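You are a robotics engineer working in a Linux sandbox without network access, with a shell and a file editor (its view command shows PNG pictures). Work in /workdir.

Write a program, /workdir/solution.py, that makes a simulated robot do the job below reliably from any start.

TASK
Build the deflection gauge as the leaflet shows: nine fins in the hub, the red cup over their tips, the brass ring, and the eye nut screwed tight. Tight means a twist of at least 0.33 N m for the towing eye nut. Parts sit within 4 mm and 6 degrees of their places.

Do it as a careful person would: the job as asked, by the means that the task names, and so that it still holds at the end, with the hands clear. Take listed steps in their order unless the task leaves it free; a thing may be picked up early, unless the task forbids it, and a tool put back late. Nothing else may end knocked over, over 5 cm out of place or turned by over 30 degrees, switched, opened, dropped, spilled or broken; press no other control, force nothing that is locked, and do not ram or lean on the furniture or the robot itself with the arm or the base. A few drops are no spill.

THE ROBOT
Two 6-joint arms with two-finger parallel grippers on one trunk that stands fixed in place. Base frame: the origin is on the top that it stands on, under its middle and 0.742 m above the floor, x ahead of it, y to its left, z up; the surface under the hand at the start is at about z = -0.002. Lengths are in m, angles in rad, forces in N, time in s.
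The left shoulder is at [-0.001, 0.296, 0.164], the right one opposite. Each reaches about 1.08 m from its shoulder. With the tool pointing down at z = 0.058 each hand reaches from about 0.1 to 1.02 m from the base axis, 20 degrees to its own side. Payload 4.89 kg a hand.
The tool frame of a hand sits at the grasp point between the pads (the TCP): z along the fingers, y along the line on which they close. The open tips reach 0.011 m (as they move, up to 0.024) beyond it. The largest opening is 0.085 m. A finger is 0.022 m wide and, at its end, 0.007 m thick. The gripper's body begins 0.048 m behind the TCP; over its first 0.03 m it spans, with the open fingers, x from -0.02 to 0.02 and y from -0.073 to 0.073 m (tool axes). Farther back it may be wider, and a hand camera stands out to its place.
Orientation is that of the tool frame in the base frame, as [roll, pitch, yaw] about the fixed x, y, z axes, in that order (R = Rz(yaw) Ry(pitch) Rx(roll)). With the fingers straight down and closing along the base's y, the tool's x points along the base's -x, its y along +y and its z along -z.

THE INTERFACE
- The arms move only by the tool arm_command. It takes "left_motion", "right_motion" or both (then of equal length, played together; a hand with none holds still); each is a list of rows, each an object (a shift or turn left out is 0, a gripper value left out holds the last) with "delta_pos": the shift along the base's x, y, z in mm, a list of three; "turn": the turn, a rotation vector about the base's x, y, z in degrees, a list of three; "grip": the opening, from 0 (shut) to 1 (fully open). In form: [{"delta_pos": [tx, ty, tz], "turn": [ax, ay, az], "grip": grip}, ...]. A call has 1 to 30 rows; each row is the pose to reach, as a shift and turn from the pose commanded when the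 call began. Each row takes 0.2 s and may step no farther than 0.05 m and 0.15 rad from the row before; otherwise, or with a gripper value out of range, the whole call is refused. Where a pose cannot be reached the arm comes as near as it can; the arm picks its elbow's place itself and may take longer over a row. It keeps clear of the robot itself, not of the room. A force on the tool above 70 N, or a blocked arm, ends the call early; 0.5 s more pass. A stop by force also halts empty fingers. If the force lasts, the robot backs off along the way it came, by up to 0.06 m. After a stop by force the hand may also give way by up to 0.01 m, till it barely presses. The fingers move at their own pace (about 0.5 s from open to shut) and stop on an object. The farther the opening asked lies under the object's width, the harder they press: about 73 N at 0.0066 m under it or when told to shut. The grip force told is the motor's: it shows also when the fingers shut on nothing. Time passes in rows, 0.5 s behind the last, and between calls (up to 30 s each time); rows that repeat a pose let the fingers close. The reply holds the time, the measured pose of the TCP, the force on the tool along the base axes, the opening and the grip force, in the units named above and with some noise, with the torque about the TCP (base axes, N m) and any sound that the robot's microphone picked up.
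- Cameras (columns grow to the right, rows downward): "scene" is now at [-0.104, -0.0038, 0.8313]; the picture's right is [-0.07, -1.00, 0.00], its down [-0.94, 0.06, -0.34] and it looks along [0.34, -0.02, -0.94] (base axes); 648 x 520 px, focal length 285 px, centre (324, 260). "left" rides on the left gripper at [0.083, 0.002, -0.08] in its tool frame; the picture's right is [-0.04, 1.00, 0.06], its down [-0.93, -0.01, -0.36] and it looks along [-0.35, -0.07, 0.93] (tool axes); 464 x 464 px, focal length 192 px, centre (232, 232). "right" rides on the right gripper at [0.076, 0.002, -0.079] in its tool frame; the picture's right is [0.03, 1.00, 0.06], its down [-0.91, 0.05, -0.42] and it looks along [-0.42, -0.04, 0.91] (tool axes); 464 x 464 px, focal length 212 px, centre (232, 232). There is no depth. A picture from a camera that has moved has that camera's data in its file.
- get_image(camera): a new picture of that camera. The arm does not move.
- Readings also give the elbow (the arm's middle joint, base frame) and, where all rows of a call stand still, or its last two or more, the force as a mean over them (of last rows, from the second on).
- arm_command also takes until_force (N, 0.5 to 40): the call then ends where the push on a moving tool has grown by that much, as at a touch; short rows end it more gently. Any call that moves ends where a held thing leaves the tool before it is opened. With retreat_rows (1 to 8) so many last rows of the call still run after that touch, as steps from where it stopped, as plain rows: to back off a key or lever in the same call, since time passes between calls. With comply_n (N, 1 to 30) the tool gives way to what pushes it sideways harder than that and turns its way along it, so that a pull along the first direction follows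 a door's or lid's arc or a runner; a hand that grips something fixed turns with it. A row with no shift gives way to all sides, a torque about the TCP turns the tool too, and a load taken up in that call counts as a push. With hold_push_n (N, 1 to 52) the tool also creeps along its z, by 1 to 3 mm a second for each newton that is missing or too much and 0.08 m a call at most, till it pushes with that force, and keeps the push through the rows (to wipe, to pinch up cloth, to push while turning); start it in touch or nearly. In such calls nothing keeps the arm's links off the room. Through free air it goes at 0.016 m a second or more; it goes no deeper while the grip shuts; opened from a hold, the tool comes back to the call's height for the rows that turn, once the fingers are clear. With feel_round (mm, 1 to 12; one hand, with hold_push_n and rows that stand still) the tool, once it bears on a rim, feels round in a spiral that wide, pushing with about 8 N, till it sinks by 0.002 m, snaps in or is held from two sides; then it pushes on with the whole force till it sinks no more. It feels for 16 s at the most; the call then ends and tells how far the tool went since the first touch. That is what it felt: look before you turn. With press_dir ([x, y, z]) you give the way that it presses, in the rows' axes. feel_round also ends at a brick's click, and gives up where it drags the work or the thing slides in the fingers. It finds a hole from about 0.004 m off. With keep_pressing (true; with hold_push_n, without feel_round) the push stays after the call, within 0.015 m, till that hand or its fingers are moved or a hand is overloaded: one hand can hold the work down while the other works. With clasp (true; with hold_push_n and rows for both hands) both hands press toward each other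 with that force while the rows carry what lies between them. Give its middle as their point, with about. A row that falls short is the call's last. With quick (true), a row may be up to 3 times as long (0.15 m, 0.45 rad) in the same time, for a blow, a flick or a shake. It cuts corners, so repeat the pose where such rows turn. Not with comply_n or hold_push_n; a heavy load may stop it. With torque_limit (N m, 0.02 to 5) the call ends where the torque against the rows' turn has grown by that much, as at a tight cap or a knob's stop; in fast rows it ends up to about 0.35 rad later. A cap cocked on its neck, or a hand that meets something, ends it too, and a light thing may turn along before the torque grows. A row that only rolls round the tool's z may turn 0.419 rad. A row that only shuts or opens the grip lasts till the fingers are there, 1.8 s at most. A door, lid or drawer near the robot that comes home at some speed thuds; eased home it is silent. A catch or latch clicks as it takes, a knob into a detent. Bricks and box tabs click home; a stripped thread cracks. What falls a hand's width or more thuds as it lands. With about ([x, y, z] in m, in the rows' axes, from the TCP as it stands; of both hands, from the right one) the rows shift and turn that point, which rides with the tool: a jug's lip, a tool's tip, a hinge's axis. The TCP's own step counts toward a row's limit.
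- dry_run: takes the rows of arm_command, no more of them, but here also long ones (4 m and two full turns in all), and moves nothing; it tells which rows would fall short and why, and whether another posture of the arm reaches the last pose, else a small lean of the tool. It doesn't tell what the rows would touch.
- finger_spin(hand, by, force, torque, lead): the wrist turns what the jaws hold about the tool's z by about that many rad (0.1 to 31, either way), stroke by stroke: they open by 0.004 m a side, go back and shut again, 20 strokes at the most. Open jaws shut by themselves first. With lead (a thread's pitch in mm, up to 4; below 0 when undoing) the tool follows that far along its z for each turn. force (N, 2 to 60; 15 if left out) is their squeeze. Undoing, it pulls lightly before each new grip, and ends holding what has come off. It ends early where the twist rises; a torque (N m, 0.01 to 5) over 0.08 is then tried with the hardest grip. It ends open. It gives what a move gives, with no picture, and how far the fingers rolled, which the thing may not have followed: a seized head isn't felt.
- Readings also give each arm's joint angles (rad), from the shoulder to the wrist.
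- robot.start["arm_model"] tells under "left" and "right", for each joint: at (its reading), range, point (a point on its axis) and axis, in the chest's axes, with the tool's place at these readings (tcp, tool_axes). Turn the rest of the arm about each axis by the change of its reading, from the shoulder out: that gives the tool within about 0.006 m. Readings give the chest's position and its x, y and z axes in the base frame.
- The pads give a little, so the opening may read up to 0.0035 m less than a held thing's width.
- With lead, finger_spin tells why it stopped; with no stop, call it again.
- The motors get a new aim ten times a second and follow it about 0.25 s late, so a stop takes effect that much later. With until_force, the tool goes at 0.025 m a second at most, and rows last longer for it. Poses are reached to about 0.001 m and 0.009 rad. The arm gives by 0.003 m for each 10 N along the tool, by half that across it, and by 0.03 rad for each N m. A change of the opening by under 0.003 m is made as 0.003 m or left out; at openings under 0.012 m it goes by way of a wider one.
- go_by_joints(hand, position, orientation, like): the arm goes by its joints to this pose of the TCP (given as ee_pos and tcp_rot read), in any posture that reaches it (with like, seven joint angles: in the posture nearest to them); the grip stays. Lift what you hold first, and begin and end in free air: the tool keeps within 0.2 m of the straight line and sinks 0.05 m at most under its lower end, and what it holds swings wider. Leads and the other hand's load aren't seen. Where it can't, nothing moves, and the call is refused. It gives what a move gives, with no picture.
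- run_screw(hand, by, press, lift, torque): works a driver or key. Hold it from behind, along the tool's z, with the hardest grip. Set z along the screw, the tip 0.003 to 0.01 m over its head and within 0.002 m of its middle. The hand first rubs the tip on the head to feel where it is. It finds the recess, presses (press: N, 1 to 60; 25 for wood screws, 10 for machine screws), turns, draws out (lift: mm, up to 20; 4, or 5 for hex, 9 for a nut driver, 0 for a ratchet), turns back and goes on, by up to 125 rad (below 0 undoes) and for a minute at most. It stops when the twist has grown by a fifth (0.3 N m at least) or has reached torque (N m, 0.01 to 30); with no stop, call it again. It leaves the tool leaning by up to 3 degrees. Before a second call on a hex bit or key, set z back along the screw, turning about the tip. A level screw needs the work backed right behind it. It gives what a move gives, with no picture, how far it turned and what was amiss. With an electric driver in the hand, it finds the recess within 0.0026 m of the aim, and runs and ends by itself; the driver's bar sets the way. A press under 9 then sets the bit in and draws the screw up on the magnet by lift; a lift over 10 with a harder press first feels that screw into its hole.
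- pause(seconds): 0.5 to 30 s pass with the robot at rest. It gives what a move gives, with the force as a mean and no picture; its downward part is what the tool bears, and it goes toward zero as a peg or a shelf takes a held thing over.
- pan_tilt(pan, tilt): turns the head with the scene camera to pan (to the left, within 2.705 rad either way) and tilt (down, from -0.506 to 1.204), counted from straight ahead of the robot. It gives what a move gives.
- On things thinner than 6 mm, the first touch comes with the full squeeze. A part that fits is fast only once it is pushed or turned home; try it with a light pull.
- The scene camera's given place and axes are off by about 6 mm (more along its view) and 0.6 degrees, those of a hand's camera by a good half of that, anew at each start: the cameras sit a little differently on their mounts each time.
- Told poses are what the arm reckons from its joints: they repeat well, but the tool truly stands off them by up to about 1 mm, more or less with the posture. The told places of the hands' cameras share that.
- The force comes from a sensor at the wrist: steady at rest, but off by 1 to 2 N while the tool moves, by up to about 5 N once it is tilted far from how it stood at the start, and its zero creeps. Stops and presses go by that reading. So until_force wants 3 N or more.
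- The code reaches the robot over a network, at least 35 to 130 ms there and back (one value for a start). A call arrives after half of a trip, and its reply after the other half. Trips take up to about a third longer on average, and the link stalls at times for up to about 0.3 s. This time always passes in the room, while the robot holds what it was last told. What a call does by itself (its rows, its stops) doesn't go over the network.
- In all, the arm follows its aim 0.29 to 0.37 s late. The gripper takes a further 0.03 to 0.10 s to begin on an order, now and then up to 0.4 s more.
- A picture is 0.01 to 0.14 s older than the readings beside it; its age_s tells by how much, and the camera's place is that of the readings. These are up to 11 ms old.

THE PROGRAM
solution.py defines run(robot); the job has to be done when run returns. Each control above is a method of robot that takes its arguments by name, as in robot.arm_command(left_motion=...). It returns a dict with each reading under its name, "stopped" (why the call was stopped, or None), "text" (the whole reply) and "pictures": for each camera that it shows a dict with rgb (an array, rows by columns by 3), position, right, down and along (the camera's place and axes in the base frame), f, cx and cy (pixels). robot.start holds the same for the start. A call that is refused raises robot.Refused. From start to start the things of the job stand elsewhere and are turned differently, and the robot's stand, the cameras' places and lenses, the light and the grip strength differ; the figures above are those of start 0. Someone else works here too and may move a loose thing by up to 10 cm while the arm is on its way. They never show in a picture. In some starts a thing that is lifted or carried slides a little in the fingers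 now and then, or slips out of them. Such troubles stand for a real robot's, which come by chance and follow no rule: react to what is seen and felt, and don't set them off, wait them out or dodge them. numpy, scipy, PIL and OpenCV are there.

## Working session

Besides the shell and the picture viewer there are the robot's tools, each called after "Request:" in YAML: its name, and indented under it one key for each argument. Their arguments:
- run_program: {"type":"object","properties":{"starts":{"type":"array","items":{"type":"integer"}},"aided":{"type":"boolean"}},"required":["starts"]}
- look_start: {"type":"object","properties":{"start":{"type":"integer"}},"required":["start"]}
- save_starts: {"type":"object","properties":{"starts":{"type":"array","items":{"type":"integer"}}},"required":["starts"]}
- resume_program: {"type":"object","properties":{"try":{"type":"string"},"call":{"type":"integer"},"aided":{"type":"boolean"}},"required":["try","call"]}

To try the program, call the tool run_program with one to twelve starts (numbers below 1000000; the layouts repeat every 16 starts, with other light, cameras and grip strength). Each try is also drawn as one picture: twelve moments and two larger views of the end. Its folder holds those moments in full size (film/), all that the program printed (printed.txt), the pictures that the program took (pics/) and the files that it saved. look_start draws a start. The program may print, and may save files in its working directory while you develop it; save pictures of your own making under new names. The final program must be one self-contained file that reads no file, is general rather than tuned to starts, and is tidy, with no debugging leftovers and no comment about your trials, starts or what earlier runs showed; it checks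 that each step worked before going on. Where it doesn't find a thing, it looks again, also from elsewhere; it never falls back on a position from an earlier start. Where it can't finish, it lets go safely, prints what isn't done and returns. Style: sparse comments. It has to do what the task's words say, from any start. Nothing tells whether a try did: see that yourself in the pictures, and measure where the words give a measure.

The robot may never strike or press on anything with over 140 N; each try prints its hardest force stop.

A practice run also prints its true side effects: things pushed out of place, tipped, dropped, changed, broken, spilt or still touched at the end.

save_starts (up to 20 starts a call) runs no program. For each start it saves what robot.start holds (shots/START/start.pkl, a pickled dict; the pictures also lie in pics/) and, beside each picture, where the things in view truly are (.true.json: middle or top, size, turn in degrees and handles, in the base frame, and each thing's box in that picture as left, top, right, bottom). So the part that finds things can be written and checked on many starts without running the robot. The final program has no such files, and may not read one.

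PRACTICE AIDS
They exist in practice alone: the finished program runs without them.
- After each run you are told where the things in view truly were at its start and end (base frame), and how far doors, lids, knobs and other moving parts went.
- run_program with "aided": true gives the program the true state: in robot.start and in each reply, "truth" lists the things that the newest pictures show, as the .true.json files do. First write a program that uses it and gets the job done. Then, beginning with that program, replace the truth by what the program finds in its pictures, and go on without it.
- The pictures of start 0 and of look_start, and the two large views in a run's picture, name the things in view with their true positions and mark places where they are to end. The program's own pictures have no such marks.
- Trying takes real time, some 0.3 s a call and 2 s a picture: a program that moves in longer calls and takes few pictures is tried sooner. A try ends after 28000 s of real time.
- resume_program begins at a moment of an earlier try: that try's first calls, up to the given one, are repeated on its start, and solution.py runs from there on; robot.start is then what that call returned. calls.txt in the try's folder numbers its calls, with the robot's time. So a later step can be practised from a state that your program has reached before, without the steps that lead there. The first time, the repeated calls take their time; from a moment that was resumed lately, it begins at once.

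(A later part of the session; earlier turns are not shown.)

Request:
run_program:
  starts: [32,33,34,35,36,37,38,39,40,41,42,44]
  aided: true

```text
start 32: the program ran to its end; ended at 833 s after 369 calls; force stops 0; side effects: none; picture: runs/029_start32/film.png
truly, at the start (base frame, m): gauge hub and shaft middle [0.189, 0.033, 0.104], turned -23.0 degrees; gauge fin middle [0.248, 0.32, 0.086], turned 0.0 degrees; gauge fin middle [0.247, 0.277, 0.086], turned 0.0 degrees; gauge fin middle [0.247, 0.233, 0.086], turned 0.0 degrees; gauge fin middle [0.247, 0.19, 0.086], turned 2.0 degrees; gauge fin middle [0.247, 0.146, 0.086], turned 0.0 degrees; gauge fin middle [0.289, -0.121, 0.086], turned 5.0 degrees; gauge fin middle [0.293, -0.164, 0.086], turned 5.0 degrees; gauge fin middle [0.297, -0.208, 0.086], turned 5.0 degrees; gauge fin middle [0.301, -0.251, 0.086], turned 5.0 degrees; red fin cup middle [0.03, 0.274, 0.014], turned 112.0 degrees; towing eye nut middle [0.306, -0.37, 0.008], turned 132.0 degrees; duct tape middle [0.637, -0.437, 0.021], turned 59.0 degrees; leaflet middle [0.476, -0.035, 0.127], turned -85.0 degrees; lid middle [0.669, -0.814, 0.146], turned -69.0 degrees; penetrating oil can middle [0.669, -0.814, 0.076], turned -69.0 degrees
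truly, at the end (base frame, m): gauge hub and shaft middle [0.187, 0.034, 0.104], turned -25.0 degrees; gauge fin middle [0.223, 0.008, 0.086], turned -35.0 degrees; gauge fin middle [0.231, 0.037, 0.086], turned 5.0 degrees; gauge fin middle [0.198, -0.009, 0.086], turned -75.0 degrees; gauge fin middle [0.191, 0.079, 0.086], turned 85.0 degrees; gauge fin middle [0.22, 0.065, 0.086], turned 46.0 degrees; gauge fin middle [0.162, 0.071, 0.086], turned 125.0 degrees; gauge fin middle [0.145, 0.048, 0.086], turned 165.0 degrees; gauge fin middle [0.146, 0.017, 0.086], turned -155.0 degrees; gauge fin middle [0.168, -0.005, 0.086], turned -115.0 degrees; red fin cup middle [0.188, 0.034, 0.172], turned 80.0 degrees; brass thrust ring middle [0.188, 0.034, 0.192], turned 29.0 degrees; towing eye nut middle [0.187, 0.034, 0.228], turned 138.0 degrees; wooden fin holder middle [0.232, 0.233, 0.015], turned -90.0 degrees; leaflet middle [0.476, -0.035, 0.127], turned -85.0 degrees
Trouble: the eye nut has shifted.
 361  820.1 DONE

start 33: the program ran to its end; ended at 1010 s after 520 calls; force stops 0; side effects: none; picture: runs/029_start33/film.png
truly, at the start (base frame, m): gauge hub and shaft middle [0.158, 0.007, 0.104], turned 157.0 degrees; gauge fin middle [0.186, 0.372, 0.086], turned 5.0 degrees; gauge fin middle [0.19, 0.328, 0.086], turned 5.0 degrees; gauge fin middle [0.195, 0.283, 0.086], turned 5.0 degrees; gauge fin middle [0.199, 0.239, 0.086], turned 5.0 degrees; gauge fin middle [0.203, 0.195, 0.086], turned 5.0 degrees; gauge fin middle [0.176, -0.123, 0.086], turned 15.0 degrees; gauge fin middle [0.188, -0.166, 0.086], turned 15.0 degrees; gauge fin middle [0.199, -0.21, 0.086], turned 15.0 degrees; gauge fin middle [0.21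, -0.253, 0.086], turned 15.0 degrees; red fin cup middle [0.03, 0.221, 0.012], turned -69.0 degrees; brass thrust ring middle [0.043, -0.23, 0.001], turned 119.0 degrees; towing eye nut middle [0.249, -0.312, 0.006], turned -153.0 degrees; duct tape middle [0.535, -0.386, 0.02], turned -65.0 degrees; leaflet middle [0.412, -0.036, 0.12], turned -87.0 degrees; wooden fin holder middle [0.178, -0.192, 0.013], turned -75.0 degrees
truly, at the end (base frame, m): gauge hub and shaft middle [0.192, 0.013, 0.104], turned 153.0 degrees; gauge fin middle [0.187, -0.032, 0.086], turned -97.0 degrees; gauge fin middle [0.218, -0.024, 0.086], turned -54.0 degrees; gauge fin middle [0.159, -0.018, 0.086], turned -137.0 degrees; gauge fin middle [0.182, 0.057, 0.086], turned 103.0 degrees; gauge fin middle [0.213, 0.054, 0.086], turned 63.0 degrees; gauge fin middle [0.236, 0.0, 0.086], turned -17.0 degrees; gauge fin middle [0.234, 0.031, 0.086], turned 23.0 degrees; gauge fin middle [0.156, 0.04, 0.086], turned 143.0 degrees; gauge fin middle [0.147, 0.011, 0.086], turned -177.0 degrees; red fin cup middle [0.192, 0.013, 0.173], turned -91.0 degrees; brass thrust ring middle [0.192, 0.013, 0.194], turned 144.0 degrees; towing eye nut middle [0.192, 0.013, 0.231], turned -54.0 degrees; leaflet middle [0.412, -0.036, 0.12], turned -87.0 degrees; wooden fin holder middle [0.178, -0.192, 0.013], turned -75.0 degrees
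Trouble: the fin slipped out of the fingers.
 512  998.1 DONE

start 34: the program ran to its end; ended at 954 s after 440 calls; force stops 0; side effects: none; picture: runs/029_start34/film.png
truly, at the start (base frame, m): gauge hub and shaft middle [0.193, 0.017, 0.097], turned -164.0 degrees; gauge fin middle [0.161, 0.319, 0.08], turned 1.0 degrees; gauge fin middle [0.164, 0.278, 0.08], turned 3.0 degrees; gauge fin middle [0.166, 0.237, 0.08], turned 3.0 degrees; gauge fin middle [0.168, 0.196, 0.08], turned 3.0 degrees; gauge fin middle [0.17, 0.155, 0.08], turned 3.0 degrees; gauge fin middle [0.28, -0.082, 0.08], turned -22.0 degrees; gauge fin middle [0.264, -0.12, 0.08], turned -22.0 degrees; gauge fin middle [0.248, -0.158, 0.08], turned -22.0 degrees; gauge fin middle [0.233, -0.196, 0.08], turned -22.0 degrees; red fin cup middle [0.038, 0.184, 0.012], turned 132.0 degrees; brass thrust ring middle [0.177, -0.247, 0.002], turned 150.0 degrees; towing eye nut middle [0.072, -0.204, 0.007], turned 5.0 degrees; leaflet middle [0.458, 0.05, 0.122], turned -71.0 degrees; duct tape middle [0.519, -0.526, 0.019], turned -109.0 degrees; wooden fin holder middle [0.243, -0.133, 0.013], turned -112.0 degrees
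truly, at the end (base frame, m): gauge hub and shaft middle [0.19, 0.019, 0.097], turned -166.0 degrees; gauge fin middle [0.229, 0.036, 0.08], turned 24.0 degrees; gauge fin middle [0.23, 0.007, 0.08], turned -16.0 degrees; gauge fin middle [0.213, -0.017, 0.08], turned -56.0 degrees; gauge fin middle [0.157, 0.044, 0.08], turned 144.0 degrees; gauge fin middle [0.21, 0.056, 0.08], turned 64.0 degrees; gauge fin middle [0.181, 0.059, 0.08], turned 104.0 degrees; gauge fin middle [0.149, 0.017, 0.08], turned -176.0 degrees; gauge fin middle [0.159, -0.009, 0.08], turned -136.0 degrees; gauge fin middle [0.185, -0.022, 0.08], turned -96.0 degrees; red fin cup middle [0.191, 0.019, 0.16], turned 95.0 degrees; brass thrust ring middle [0.191, 0.019, 0.18], turned 164.0 degrees; towing eye nut middle [0.19, 0.019, 0.214], turned 91.0 degrees; leaflet middle [0.458, 0.05, 0.122], turned -71.0 degrees; wooden fin holder middle [0.151, 0.237, 0.013], turned -87.0 degrees; wooden fin holder middle [0.243, -0.133, 0.013], turned -112.0 degrees
 431  939.6 DONE

start 35: the program ran to its end; ended at 856 s after 386 calls; force stops 0; side effects: none; picture: runs/029_start35/film.png
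truly, at the start (base frame, m): gauge hub and shaft middle [0.148, 0.101, 0.094], turned 149.0 degrees; gauge fin middle [0.171, -0.162, 0.076], turned 167.0 degrees; gauge fin middle [0.181, -0.121, 0.076], turned 167.0 degrees; gauge fin middle [0.19, -0.08, 0.076], turned 167.0 degrees; gauge fin middle [0.2, -0.039, 0.076], turned 167.0 degrees; gauge fin middle [0.21, 0.002, 0.076], turned 164.0 degrees; gauge fin middle [0.204, 0.183, 0.076], turned 167.0 degrees; gauge fin middle [0.214, 0.224, 0.076], turned 167.0 degrees; gauge fin middle [0.223, 0.265, 0.076], turned 167.0 degrees; gauge fin middle [0.232, 0.306, 0.076], turned 167.0 degrees; red fin cup middle [0.015, 0.255, 0.006], turned -177.0 degrees; brass thrust ring middle [0.11, -0.229, -0.004], turned 70.0 degrees; towing eye nut middle [0.276, -0.224, 0.001], turned -34.0 degrees; leaflet middle [0.435, 0.053, 0.12], turned -93.0 degrees; enamel mug middle [0.579, 0.449, 0.029], turned -94.0 degrees; wooden fin holder middle [0.233, 0.241, 0.007], turned 77.0 degrees
truly, at the end (base frame, m): gauge hub and shaft middle [0.147, 0.104, 0.094], turned 146.0 degrees; gauge fin middle [0.143, 0.147, 0.076], turned 96.0 degrees; gauge fin middle [0.111, 0.079, 0.076], turned -143.0 degrees; gauge fin middle [0.171, 0.14, 0.076], turned 56.0 degrees; gauge fin middle [0.186, 0.086, 0.076], turned -24.0 degrees; gauge fin middle [0.135, 0.062, 0.076], turned -104.0 degrees; gauge fin middle [0.165, 0.065, 0.076], turned -64.0 degrees; gauge fin middle [0.188, 0.116, 0.076], turned 18.0 degrees; gauge fin middle [0.116, 0.135, 0.076], turned 136.0 degrees; gauge fin middle [0.103, 0.108, 0.076], turned 176.0 degrees; red fin cup middle [0.147, 0.104, 0.159], turned 147.0 degrees; brass thrust ring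 middle [0.147, 0.103, 0.179], turned 76.0 degrees; towing eye nut middle [0.147, 0.104, 0.213], turned 129.0 degrees; leaflet middle [0.435, 0.053, 0.12], turned -93.0 degrees; wooden fin holder middle [0.233, 0.241, 0.007], turned 77.0 degrees; wooden fin holder middle [0.205, -0.084, 0.007], turned 77.0 degrees
 377  841.6 DONE

start 36: the program ran to its end; ended at 941 s after 442 calls; force stops 0; side effects: none; picture: runs/029_start36/film.png
truly, at the start (base frame, m): gauge hub and shaft middle [0.13, 0.126, 0.088], turned 2.0 degrees; gauge fin middle [0.183, -0.15, 0.072], turned -140.0 degrees; gauge fin middle [0.158, -0.12, 0.072], turned -140.0 degrees; gauge fin middle [0.133, -0.091, 0.072], turned -140.0 degrees; gauge fin middle [0.107, -0.061, 0.072], turned -140.0 degrees; gauge fin middle [0.082, -0.032, 0.072], turned -140.0 degrees; gauge fin middle [0.202, 0.248, 0.072], turned 177.0 degrees; gauge fin middle [0.205, 0.286, 0.072], turned 177.0 degrees; gauge fin middle [0.207, 0.325, 0.072], turned 177.0 degrees; gauge fin middle [0.209, 0.364, 0.072], turned 177.0 degrees; red fin cup middle [0.092, 0.293, 0.007], turned -133.0 degrees; brass thrust ring middle [0.268, -0.088, -0.002], turned 0.0 degrees; towing eye nut middle [0.062, -0.241, 0.003], turned -142.0 degrees; leaflet middle [0.458, 0.065, 0.134], turned -96.0 degrees; wooden fin holder middle [0.22, 0.305, 0.008], turned 87.0 degrees; wooden fin holder middle [0.143, -0.082, 0.008], turned 130.0 degrees
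truly, at the end (base frame, m): gauge hub and shaft middle [0.129, 0.126, 0.088], turned 0.0 degrees; gauge fin middle [0.103, 0.096, 0.072], turned -132.0 degrees; gauge fin middle [0.09, 0.12, 0.072], turned -171.0 degrees; gauge fin middle [0.128, 0.086, 0.072], turned -92.0 degrees; gauge fin middle [0.168, 0.119, 0.072], turned -11.0 degrees; gauge fin middle [0.144, 0.163, 0.072], turned 69.0 degrees; gauge fin middle [0.117, 0.164, 0.072], turned 108.0 degrees; gauge fin middle [0.095, 0.147, 0.072], turned 149.0 degrees; gauge fin middle [0.155, 0.095, 0.072], turned -50.0 degrees; gauge fin middle [0.163, 0.147, 0.072], turned 32.0 degrees; red fin cup middle [0.129, 0.126, 0.147], turned -173.0 degrees; brass thrust ring middle [0.129, 0.126, 0.166], turned 24.0 degrees; towing eye nut middle [0.129, 0.126, 0.198], turned -148.0 degrees; leaflet middle [0.458, 0.065, 0.134], turned -96.0 degrees; wooden fin holder middle [0.22, 0.305, 0.008], turned 87.0 degrees; wooden fin holder middle [0.143, -0.082, 0.008], turned 130.0 degrees
 433  927.0 DONE

start 37: the program ran to its end; ended at 402 s after 205 calls; force stops 0; side effects: none; picture: runs/029_start37/film.png
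truly, at the start (base frame, m): gauge hub and shaft middle [0.126, -0.012, 0.098], turned -4.0 degrees; gauge fin middle [0.234, 0.257, 0.081], turned -6.0 degrees; gauge fin middle [0.23, 0.216, 0.081], turned -6.0 degrees; gauge fin middle [0.226, 0.175, 0.081], turned -6.0 degrees; gauge fin middle [0.222, 0.134, 0.081], turned -6.0 degrees; gauge fin middle [0.218, 0.093, 0.081], turned -6.0 degrees; gauge fin middle [0.153, -0.084, 0.081], turned -23.0 degrees; gauge fin middle [0.135, -0.127, 0.081], turned -23.0 degrees; gauge fin middle [0.12, -0.16, 0.081], turned -23.0 degrees; gauge fin middle [0.105, -0.198, 0.081], turned -23.0 degrees; red fin cup middle [-0.01, 0.241, 0.012], turned -166.0 degrees; brass thrust ring middle [-0.03, -0.181, 0.003], turned 76.0 degrees; towing eye nut middle [0.216, -0.098, 0.008], turned 10.0 degrees; leaflet middle [0.4, 0.074, 0.133], turned -86.0 degrees; lid middle [0.584, -0.829, 0.152], turned -71.0 degrees; duct tape middle [0.472, -0.435, 0.024], turned -68.0 degrees
truly, at the end (base frame, m): gauge hub and shaft middle [0.127, -0.008, 0.098], turned -5.0 degrees; gauge fin middle [0.326, -0.285, 0.0], turned -102.0 degrees; gauge fin middle [0.151, -0.043, 0.081], turned -55.0 degrees; gauge fin middle [0.115, 0.032, 0.081], turned 105.0 degrees; gauge fin middle [0.144, 0.03, 0.081], turned 66.0 degrees; gauge fin middle [0.165, 0.01, 0.081], turned 26.0 degrees; gauge fin middle [0.167, -0.019, 0.081], turned -15.0 degrees; gauge fin middle [0.135, -0.127, 0.081], turned -23.0 degrees; gauge fin middle [0.12, -0.16, 0.081], turned -23.0 degrees; gauge fin middle [0.123, -0.05, 0.081], turned -95.0 degrees; red fin cup middle [-0.01, 0.241, 0.012], turned -166.0 degrees; brass thrust ring middle [-0.03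, -0.181, 0.003], turned 76.0 degrees; towing eye nut middle [0.216, -0.098, 0.008], turned 10.0 degrees; wooden fin holder middle [0.113, -0.141, 0.013], turned -113.0 degrees; duct tape middle [0.472, -0.435, 0.024], turned -68.0 degrees; leaflet middle [0.4, 0.074, 0.133], turned -86.0 degrees
Trouble: the fin cannot be passed to the other hand.
Trouble: the fin cannot be passed to the other hand.
Trouble: the fin cannot be passed to the other hand.
Trouble: the fin cannot be passed to the other hand.
Trouble: the fin cannot be passed to the other hand.
Trouble: the fin cannot be passed to the other hand.
Trouble: the fin slipped out of the fingers.  197  387.0 FAILED fin 7

start 38: the program ran to its end; ended at 953 s after 416 calls; force stops 0; side effects: none; picture: runs/029_start38/film.png
truly, at the start (base frame, m): gauge hub and shaft middle [0.207, 0.122, 0.105], turned 71.0 degrees; gauge fin middle [0.21, 0.408, 0.087], turned 3.0 degrees; gauge fin middle [0.213, 0.363, 0.087], turned 3.0 degrees; gauge fin middle [0.215, 0.318, 0.087], turned 3.0 degrees; gauge fin middle [0.217, 0.273, 0.087], turned 3.0 degrees; gauge fin middle [0.22, 0.228, 0.087], turned 3.0 degrees; gauge fin middle [0.266, -0.071, 0.087], turned 15.0 degrees; gauge fin middle [0.277, -0.115, 0.087], turned 15.0 degrees; gauge fin middle [0.289, -0.158, 0.087], turned 15.0 degrees; gauge fin middle [0.3, -0.202, 0.087], turned 15.0 degrees; towing eye nut middle [0.119, -0.152, 0.006], turned -145.0 degrees; duct tape middle [0.571, -0.315, 0.018], turned -29.0 degrees; leaflet middle [0.45, 0.137, 0.119], turned -97.0 degrees; wooden fin holder middle [0.199, 0.317, 0.012], turned -87.0 degrees; wooden fin holder middle [0.267, -0.141, 0.012], turned -75.0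 degrees; enamel mug middle [0.474, 0.616, 0.034], turned -13.0 degrees
truly, at the end (base frame, m): gauge hub and shaft middle [0.207, 0.122, 0.105], turned 70.0 degrees; gauge fin middle [0.171, 0.092, 0.087], turned -140.0 degrees; gauge fin middle [0.16, 0.123, 0.087], turned 180.0 degrees; gauge fin middle [0.171, 0.153, 0.087], turned 140.0 degrees; gauge fin middle [0.199, 0.168, 0.087], turned 100.0 degrees; gauge fin middle [0.23, 0.162, 0.087], turned 60.0 degrees; gauge fin middle [0.199, 0.078, 0.087], turned -100.0 degrees; gauge fin middle [0.231, 0.082, 0.087], turned -60.0 degrees; gauge fin middle [0.25, 0.106, 0.087], turned -20.0 degrees; gauge fin middle [0.25, 0.138, 0.087], turned 19.0 degrees; red fin cup middle [0.206, 0.122, 0.175], turned 19.0 degrees; brass thrust ring middle [0.206, 0.122, 0.196], turned -30.0 degrees; towing eye nut middle [0.207, 0.122, 0.233], turned -88.0 degrees; leaflet middle [0.45, 0.137, 0.119], turned -97.0 degrees; wooden fin holder middle [0.267, -0.141, 0.012], turned -75.0 degrees; wooden fin holder middle [0.199, 0.317, 0.012], turned -87.0 degrees
 408  939.4 DONE

start 39: the program ran to its end; ended at 1029 s after 456 calls; force stops 0; side effects: none; picture: runs/029_start39/film.png
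truly, at the start (base frame, m): gauge hub and shaft middle [0.091, 0.19, 0.103], turned 115.0 degrees; gauge fin middle [0.237, 0.521, 0.084], turned -14.0 degrees; gauge fin middle [0.226, 0.477, 0.084], turned -14.0 degrees; gauge fin middle [0.215, 0.433, 0.084], turned -14.0 degrees; gauge fin middle [0.205, 0.39, 0.084], turned -14.0 degrees; gauge fin middle [0.194, 0.346, 0.084], turned -14.0 degrees; gauge fin middle [0.154, 0.0, 0.084], turned -2.0 degrees; gauge fin middle [0.152, -0.044, 0.084], turned -2.0 degrees; gauge fin middle [0.15, -0.089, 0.084], turned -2.0 degrees; gauge fin middle [0.148, -0.134, 0.084], turned -2.0 degrees; red fin cup middle [0.037, 0.297, 0.01], turned 89.0 degrees; brass thrust ring middle [-0.004, -0.137, -0.001], turned -33.0 degrees; towing eye nut middle [0.295, -0.047, 0.004], turned 103.0 degrees; duct tape middle [0.552, -0.25, 0.017], turned -121.0 degrees; wooden fin holder middle [0.2, 0.437, 0.011], turned -104.0 degrees; penetrating oil can middle [0.597, -0.666, 0.07], turned -70.0 degrees
truly, at the end (base frame, m): gauge hub and shaft middle [0.154, 0.111, 0.103], turned 112.0 degrees; gauge fin middle [0.119, 0.08, 0.084], turned -138.0 degrees; gauge fin middle [0.178, 0.072, 0.085], turned -56.0 degrees; gauge fin middle [0.147, 0.065, 0.084], turned -99.0 degrees; gauge fin middle [0.107, 0.109, 0.084], turned -178.0 degrees; gauge fin middle [0.118, 0.14, 0.084], turned 142.0 degrees; gauge fin middle [0.198, 0.096, 0.084], turned -18.0 degrees; gauge fin middle [0.197, 0.128, 0.084], turned 23.0 degrees; gauge fin middle [0.146, 0.156, 0.084], turned 101.0 degrees; gauge fin middle [0.176, 0.151, 0.084], turned 62.0 degrees; red fin cup middle [0.153, 0.11, 0.172], turned -20.0 degrees; brass thrust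 ring middle [0.153, 0.11, 0.194], turned -74.0 degrees; towing eye nut middle [0.154, 0.111, 0.23], turned 21.0 degrees; wooden fin holder middle [0.135, -0.066, 0.011], turned -92.0 degrees; leaflet middle [0.433, 0.23, 0.123], turned -91.0 degrees
 448 1015.1 DONE

start 40: the program ran to its end; ended at 968 s after 431 calls; force stops 0; side effects: none; picture: runs/029_start40/film.png
truly, at the start (base frame, m): gauge hub and shaft middle [0.115, -0.025, 0.096], turned -175.0 degrees; gauge fin middle [0.237, -0.029, 0.08], turned 5.0 degrees; gauge fin middle [0.241, -0.069, 0.08], turned 5.0 degrees; gauge fin middle [0.244, -0.109, 0.08], turned 5.0 degrees; gauge fin middle [0.248, -0.149, 0.08], turned 5.0 degrees; gauge fin middle [0.252, -0.189, 0.08], turned 5.0 degrees; gauge fin middle [0.188, 0.287, 0.08], turned -11.0 degrees; gauge fin middle [0.18, 0.247, 0.08], turned -11.0 degrees; gauge fin middle [0.173, 0.208, 0.08], turned -11.0 degrees; gauge fin middle [0.165, 0.168, 0.08], turned -11.0 degrees; red fin cup middle [-0.058, 0.208, 0.012], turned 100.0 degrees; brass thrust ring middle [0.309, -0.255, 0.003], turned -51.0 degrees; towing eye nut middle [0.159, -0.285, 0.008], turned 86.0 degrees; leaflet middle [0.432, 0.079, 0.139], turned -87.0 degrees; duct tape middle [0.562, -0.381, 0.022], turned -133.0 degrees
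truly, at the end (base frame, m): gauge hub and shaft middle [0.178, 0.06, 0.096], turned -177.0 degrees; gauge fin middle [0.214, 0.04, 0.08], turned -28.0 degrees; gauge fin middle [0.204, 0.093, 0.08], turned 55.0 degrees; gauge fin middle [0.15, 0.091, 0.08], turned 133.0 degrees; gauge fin middle [0.137, 0.066, 0.08], turned 172.0 degrees; gauge fin middle [0.143, 0.038, 0.08], turned -148.0 degrees; gauge fin middle [0.193, 0.022, 0.08], turned -68.0 degrees; gauge fin middle [0.165, 0.02, 0.08], turned -108.0 degrees; gauge fin middle [0.176, 0.101, 0.08], turned 94.0 degrees; gauge fin middle [0.218, 0.068, 0.08], turned 12.0 degrees; red fin cup middle [0.178, 0.059, 0.158], turned 38.0 degrees; brass thrust ring middle [0.178, 0.059, 0.177], turned 2.0 degrees; towing eye nut middle [0.178, 0.06, 0.211], turned 154.0 degrees; leaflet middle [0.432, 0.079, 0.139], turned -87.0 degrees; wooden fin holder middle [0.162, 0.229, 0.013], turned -101.0 degrees; wooden fin holder middle [0.23, -0.11, 0.013], turned -85.0 degrees
 423  955.1 DONE

start 41: the program ran to its end; ended at 1098 s after 492 calls; force stops 0; side effects: none; picture: runs/029_start41/film.png
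truly, at the start (base frame, m): gauge hub and shaft middle [0.113, 0.0, 0.096], turned 178.0 degrees; gauge fin middle [0.246, -0.368, 0.079], turned 178.0 degrees; gauge fin middle [0.247, -0.328, 0.079], turned 178.0 degrees; gauge fin middle [0.248, -0.288, 0.079], turned 178.0 degrees; gauge fin middle [0.249, -0.248, 0.079], turned 178.0 degrees; gauge fin middle [0.25, -0.207, 0.079], turned -179.0 degrees; gauge fin middle [0.198, 0.042, 0.079], turned -172.0 degrees; gauge fin middle [0.193, 0.082, 0.079], turned -172.0 degrees; gauge fin middle [0.187, 0.121, 0.079], turned -172.0 degrees; gauge fin middle [0.182, 0.161, 0.079], turned -172.0 degrees; red fin cup middle [0.011, 0.207, 0.012], turned 173.0 degrees; towing eye nut middle [0.143, -0.312, 0.007], turned 119.0 degrees; leaflet middle [0.481, -0.038, 0.132], turned -94.0 degrees; duct tape middle [0.581, -0.453, 0.023], turned -69.0 degrees; lid middle [0.625, -0.853, 0.15], turned -71.0 degrees; penetrating oil can middle [0.625, -0.853, 0.078], turned -71.0 degrees
truly, at the end (base frame, m): gauge hub and shaft middle [0.179, -0.059, 0.096], turned 174.0 degrees; gauge fin middle [0.184, -0.018, 0.079], turned 84.0 degrees; gauge fin middle [0.209, -0.03, 0.079], turned 46.0 degrees; gauge fin middle [0.221, -0.056, 0.079], turned 4.0 degrees; gauge fin middle [0.212, -0.084, 0.079], turned -36.0 degrees; gauge fin middle [0.141, -0.075, 0.079], turned -156.0 degrees; gauge fin middle [0.157, -0.024, 0.079], turned 124.0 degrees; gauge fin middle [0.14, -0.047, 0.079], turned 164.0 degrees; gauge fin middle [0.16, -0.096, 0.079], turned -116.0 degrees; gauge fin middle [0.188, -0.099, 0.079], turned -76.0 degrees; red fin cup middle [0.18, -0.059, 0.158], turned 123.0 degrees; brass thrust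 ring middle [0.179, -0.059, 0.177], turned 61.0 degrees; towing eye nut middle [0.179, -0.059, 0.21], turned 25.0 degrees; leaflet middle [0.481, -0.038, 0.132], turned -94.0 degrees; wooden fin holder middle [0.204, 0.103, 0.013], turned 98.0 degrees
Trouble: the eye nut had to be slid into the open.
 484 1083.4 DONE

start 42: the program ran to its end; ended at 949 s after 432 calls; force stops 0; side effects: none; picture: runs/029_start42/film.png
truly, at the start (base frame, m): gauge hub and shaft middle [0.127, -0.008, 0.1], turned 59.0 degrees; gauge fin middle [0.277, 0.254, 0.082], turned -8.0 degrees; gauge fin middle [0.271, 0.211, 0.082], turned -8.0 degrees; gauge fin middle [0.265, 0.167, 0.082], turned -8.0 degrees; gauge fin middle [0.259, 0.124, 0.082], turned -8.0 degrees; gauge fin middle [0.254, 0.081, 0.082], turned -8.0 degrees; gauge fin middle [0.218, -0.172, 0.082], turned 1.0 degrees; gauge fin middle [0.219, -0.216, 0.082], turned 1.0 degrees; gauge fin middle [0.22, -0.259, 0.082], turned 1.0 degrees; gauge fin middle [0.221, -0.303, 0.082], turned 1.0 degrees; red fin cup middle [-0.018, 0.196, 0.01], turned -56.0 degrees; brass thrust ring middle [0.081, -0.233, -0.001], turned 16.0 degrees; towing eye nut middle [0.045, -0.104, 0.004], turned -74.0 degrees; leaflet middle [0.464, -0.061, 0.13], turned -95.0 degrees; wooden fin holder middle [0.204, -0.238, 0.011], turned -89.0 degrees; wooden fin holder middle [0.25, 0.17, 0.011], turned -98.0 degrees
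truly, at the end (base frame, m): gauge hub and shaft middle [0.189, -0.008, 0.1], turned 56.0 degrees; gauge fin middle [0.233, -0.004, 0.082], turned 5.0 degrees; gauge fin middle [0.225, -0.033, 0.082], turned -35.0 degrees; gauge fin middle [0.146, 0.003, 0.082], turned 165.0 degrees; gauge fin middle [0.193, 0.037, 0.082], turned 85.0 degrees; gauge fin middle [0.219, 0.024, 0.082], turned 48.0 degrees; gauge fin middle [0.164, 0.028, 0.082], turned 125.0 degrees; gauge fin middle [0.149, -0.027, 0.082], turned -154.0 degrees; gauge fin middle [0.171, -0.048, 0.082], turned -115.0 degrees; gauge fin middle [0.201, -0.051, 0.082], turned -74.0 degrees; red fin cup middle [0.189, -0.008, 0.167], turned -33.0 degrees; brass thrust ring middle [0.189, -0.008, 0.188], turned 20.0 degrees; towing eye nut middle [0.189, -0.008, 0.224], turned -137.0 degrees; leaflet middle [0.464, -0.061, 0.13], turned -95.0 degrees; wooden fin holder middle [0.25, 0.17, 0.011], turned -98.0 degrees
 424  936.4 DONE

start 44: the simulator could not run this start; take another
```

```bash
cd /workdir; grep -v "sight\|trim\|slid pic" runs/029_start37/log.txt | cut -c1-220 | head -70
```

```text
   0    0.0 STEP finding the parts cpu 0
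  32   60.1   find red cup True worth 0.89 [-0.0109  0.2413  0.0109] pic 13 TRUE-own [ 0.9 -0.3 -0.1] tilt 0/0
  32   60.1   find brass ring True worth 0.76 [-0.0311 -0.1816  0.0021] pic 13 TRUE-own [1.1 0.6 0.9] tilt 0/0
  32   60.1   find eye nut True worth 0.53 [ 0.2153 -0.1048  0.0068] pic 13 TRUE-own [-0.3 -1.7  0.9] tilt 103/102
  32   60.1 bench -2.3 size 0.941 TRUE-own [ 0.7  0.  -0.3] tilt 0/0
  32   60.1 STEP making room around the hub cpu 30
  39   97.8  take left hub True cost 0.00 [ 0.1258 -0.012   0.0288] w 19.1/19.2 F [-1.   0.2  2.1] 55.0
  44  108.0 STEP fin 1 cpu 31
  52  120.4  take left fin True cost 0.00 [ 0.1508 -0.0827  0.0853] w 4.8/4.7 F [-0.1 -0.1  0.4] 51.9
  61  137.0   look right [ 0.2463 -0.1905  0.1811]
  61  137.0   hold left by right [ 0.1  0.  -0.2] [ 0.  -0.1  0. ] TRUE-own [ 1.4 -0.3 -0. ] tilt 0/0
  68  151.2   lower -0.6 stop True F [ 0.5 -0.1  0.6] M [-8.   3.1  5. ]
  71  155.3 STEP fin 2 cpu 34
  77  165.3  take left fin True cost 0.20 [0.2154 0.0935 0.0854] w 4.8/4.7 F [-0.3  0.2 -0.3] 51.2
  84  179.5   lower -0.5 stop True F [0.4 0.4 0.4] M [-12.1   0.3   4. ]
  87  183.9 STEP fin 3 cpu 36
  93  193.8  take left fin True cost 0.20 [0.2194 0.1341 0.0854] w 4.8/4.7 F [-0.6  0.5  0.1] 51.7
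 102  212.8   look right [ 0.2933 -0.0579  0.1895]
 102  212.8   hold left by right [1.  0.  0.8] [ 0.  -0.6  0. ] TRUE-own [-0.2 -0.5 -0.8] tilt 0/0
 109  226.8   lower 0.6 stop True F [0.1 0.2 0.9] M [ 1.7 -1.4  4. ]
 112  231.1 STEP fin 4 cpu 38
 118  242.1  take left fin True cost 0.20 [0.2228 0.1751 0.0855] w 4.8/4.7 F [0.2 0.4 0.1] 51.6
 128  257.0   look right [0.3075 0.0492 0.2711]
 128  257.0   hold left by right [ 0.4  0.  -5.8] [ 0.  -0.5  0. ] TRUE-own [ 0.2 -0.3 -0.6] tilt 1/0
 135  270.1   lower 0.4 stop True F [-0.1  0.5  1.9] M [6.3 0.4 2. ]
 138  274.4 STEP fin 5 cpu 41
 147  295.6  take right fin True cost 0.20 [0.2268 0.2161 0.0852] w 4.8/4.7 F [ 1.1 -0.1 -0.2] 51.8
 156  313.7   lower -0.8 stop True F [-0.2  0.3  0.7] M [-2.6 10.3 -1. ]
 159  318.0 STEP fin 6 cpu 43
 165  327.3  take right fin True cost 0.70 [ 0.1023 -0.1963  0.0852] w 4.8/4.7 F [0.6 0.  1.1] 51.7
 173  345.4   lower -0.1 stop True F [-0.3 -0.5  1. ] M [ 6.6 -6.5 -3. ]
 176  349.7 STEP fin 7 cpu 44
 182  361.2  take right fin True cost 0.00 [0.2312 0.2561 0.0851] w 4.8/4.7 F [-0.3  0.   0. ] 51.7
 188  371.0   hold right by right [-2.4  0.   0.7] [0.  1.7 0. ] TRUE-own [0.6 0.7 0.5] tilt 32/33
 195  382.7  take left fin True cost 1.57 [ 0.268  -0.1427  0.1807] w 4.8/4.7 F [ 3.4 -2.1  1.1] 52.3
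Trouble: the fin cannot be passed to the other hand.
Trouble: the fin cannot be passed to the other hand.
Trouble: the fin cannot be passed to the other hand.
Trouble: the fin cannot be passed to the other hand.
Trouble: the fin cannot be passed to the other hand.
Trouble: the fin cannot be passed to the other hand.
 197  387.0 FAILED fin 7
 203  398.6    NOTE stopped in row 3 (left hand): the held thing left the tool; the commanded pose is now the measured one
Trouble: the fin slipped out of the fingers.
```

View /workdir/runs/029_start37/film.png

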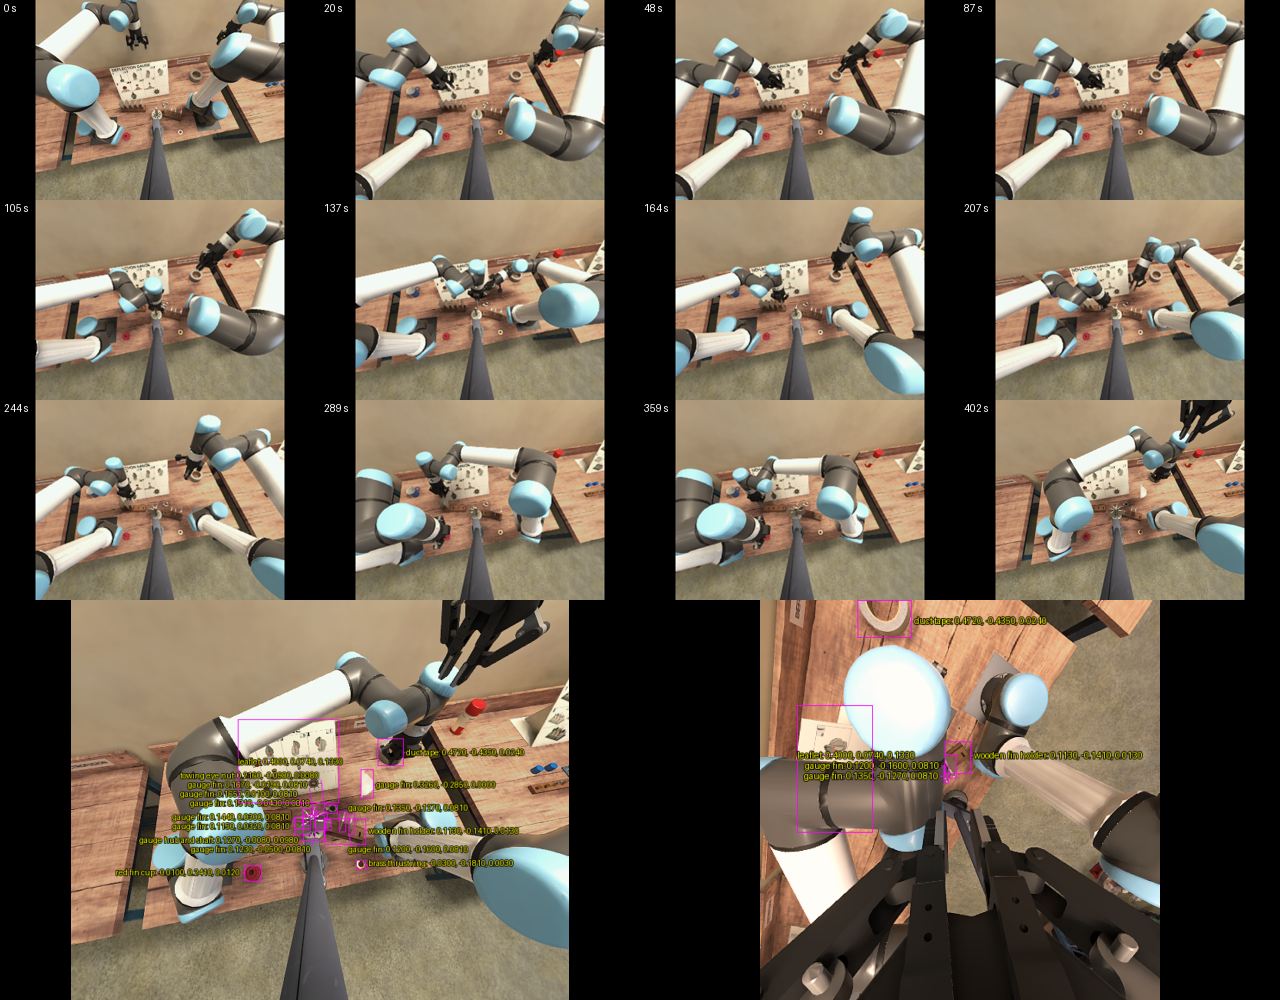

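```bash
cd /workdir && ls && sed -n 30,60p runs/029_start37/calls.txt
```

```text
__pycache__
dev
pics
runs
shots
solution.py
src
start0
30 57.3 s get_image
31 60.1 s arm_command
32 60.2 s get_image
33 87.1 s dry_run
34 89.8 s arm_command
35 91.6 s arm_command
36 91.7 s get_image
37 93.3 s arm_command
38 96.0 s arm_command
39 97.8 s arm_command
40 99.6 s arm_command
41 100.7 s arm_command
42 103.3 s arm_command
43 105.5 s arm_command
44 108.0 s arm_command
45 109.7 s dry_run
46 111.0 s arm_command
47 112.4 s arm_command
48 114.2 s arm_command
49 114.2 s get_image
50 115.9 s arm_command
51 118.6 s arm_command
52 120.4 s arm_command
53 122.7 s arm_command
54 122.9 s dry_run
55 124.5 s arm_command
56 125.8 s arm_command
57 125.9 s get_image
58 126.5 s dry_run
59 131.8 s arm_command
60 137.0 s arm_command
```

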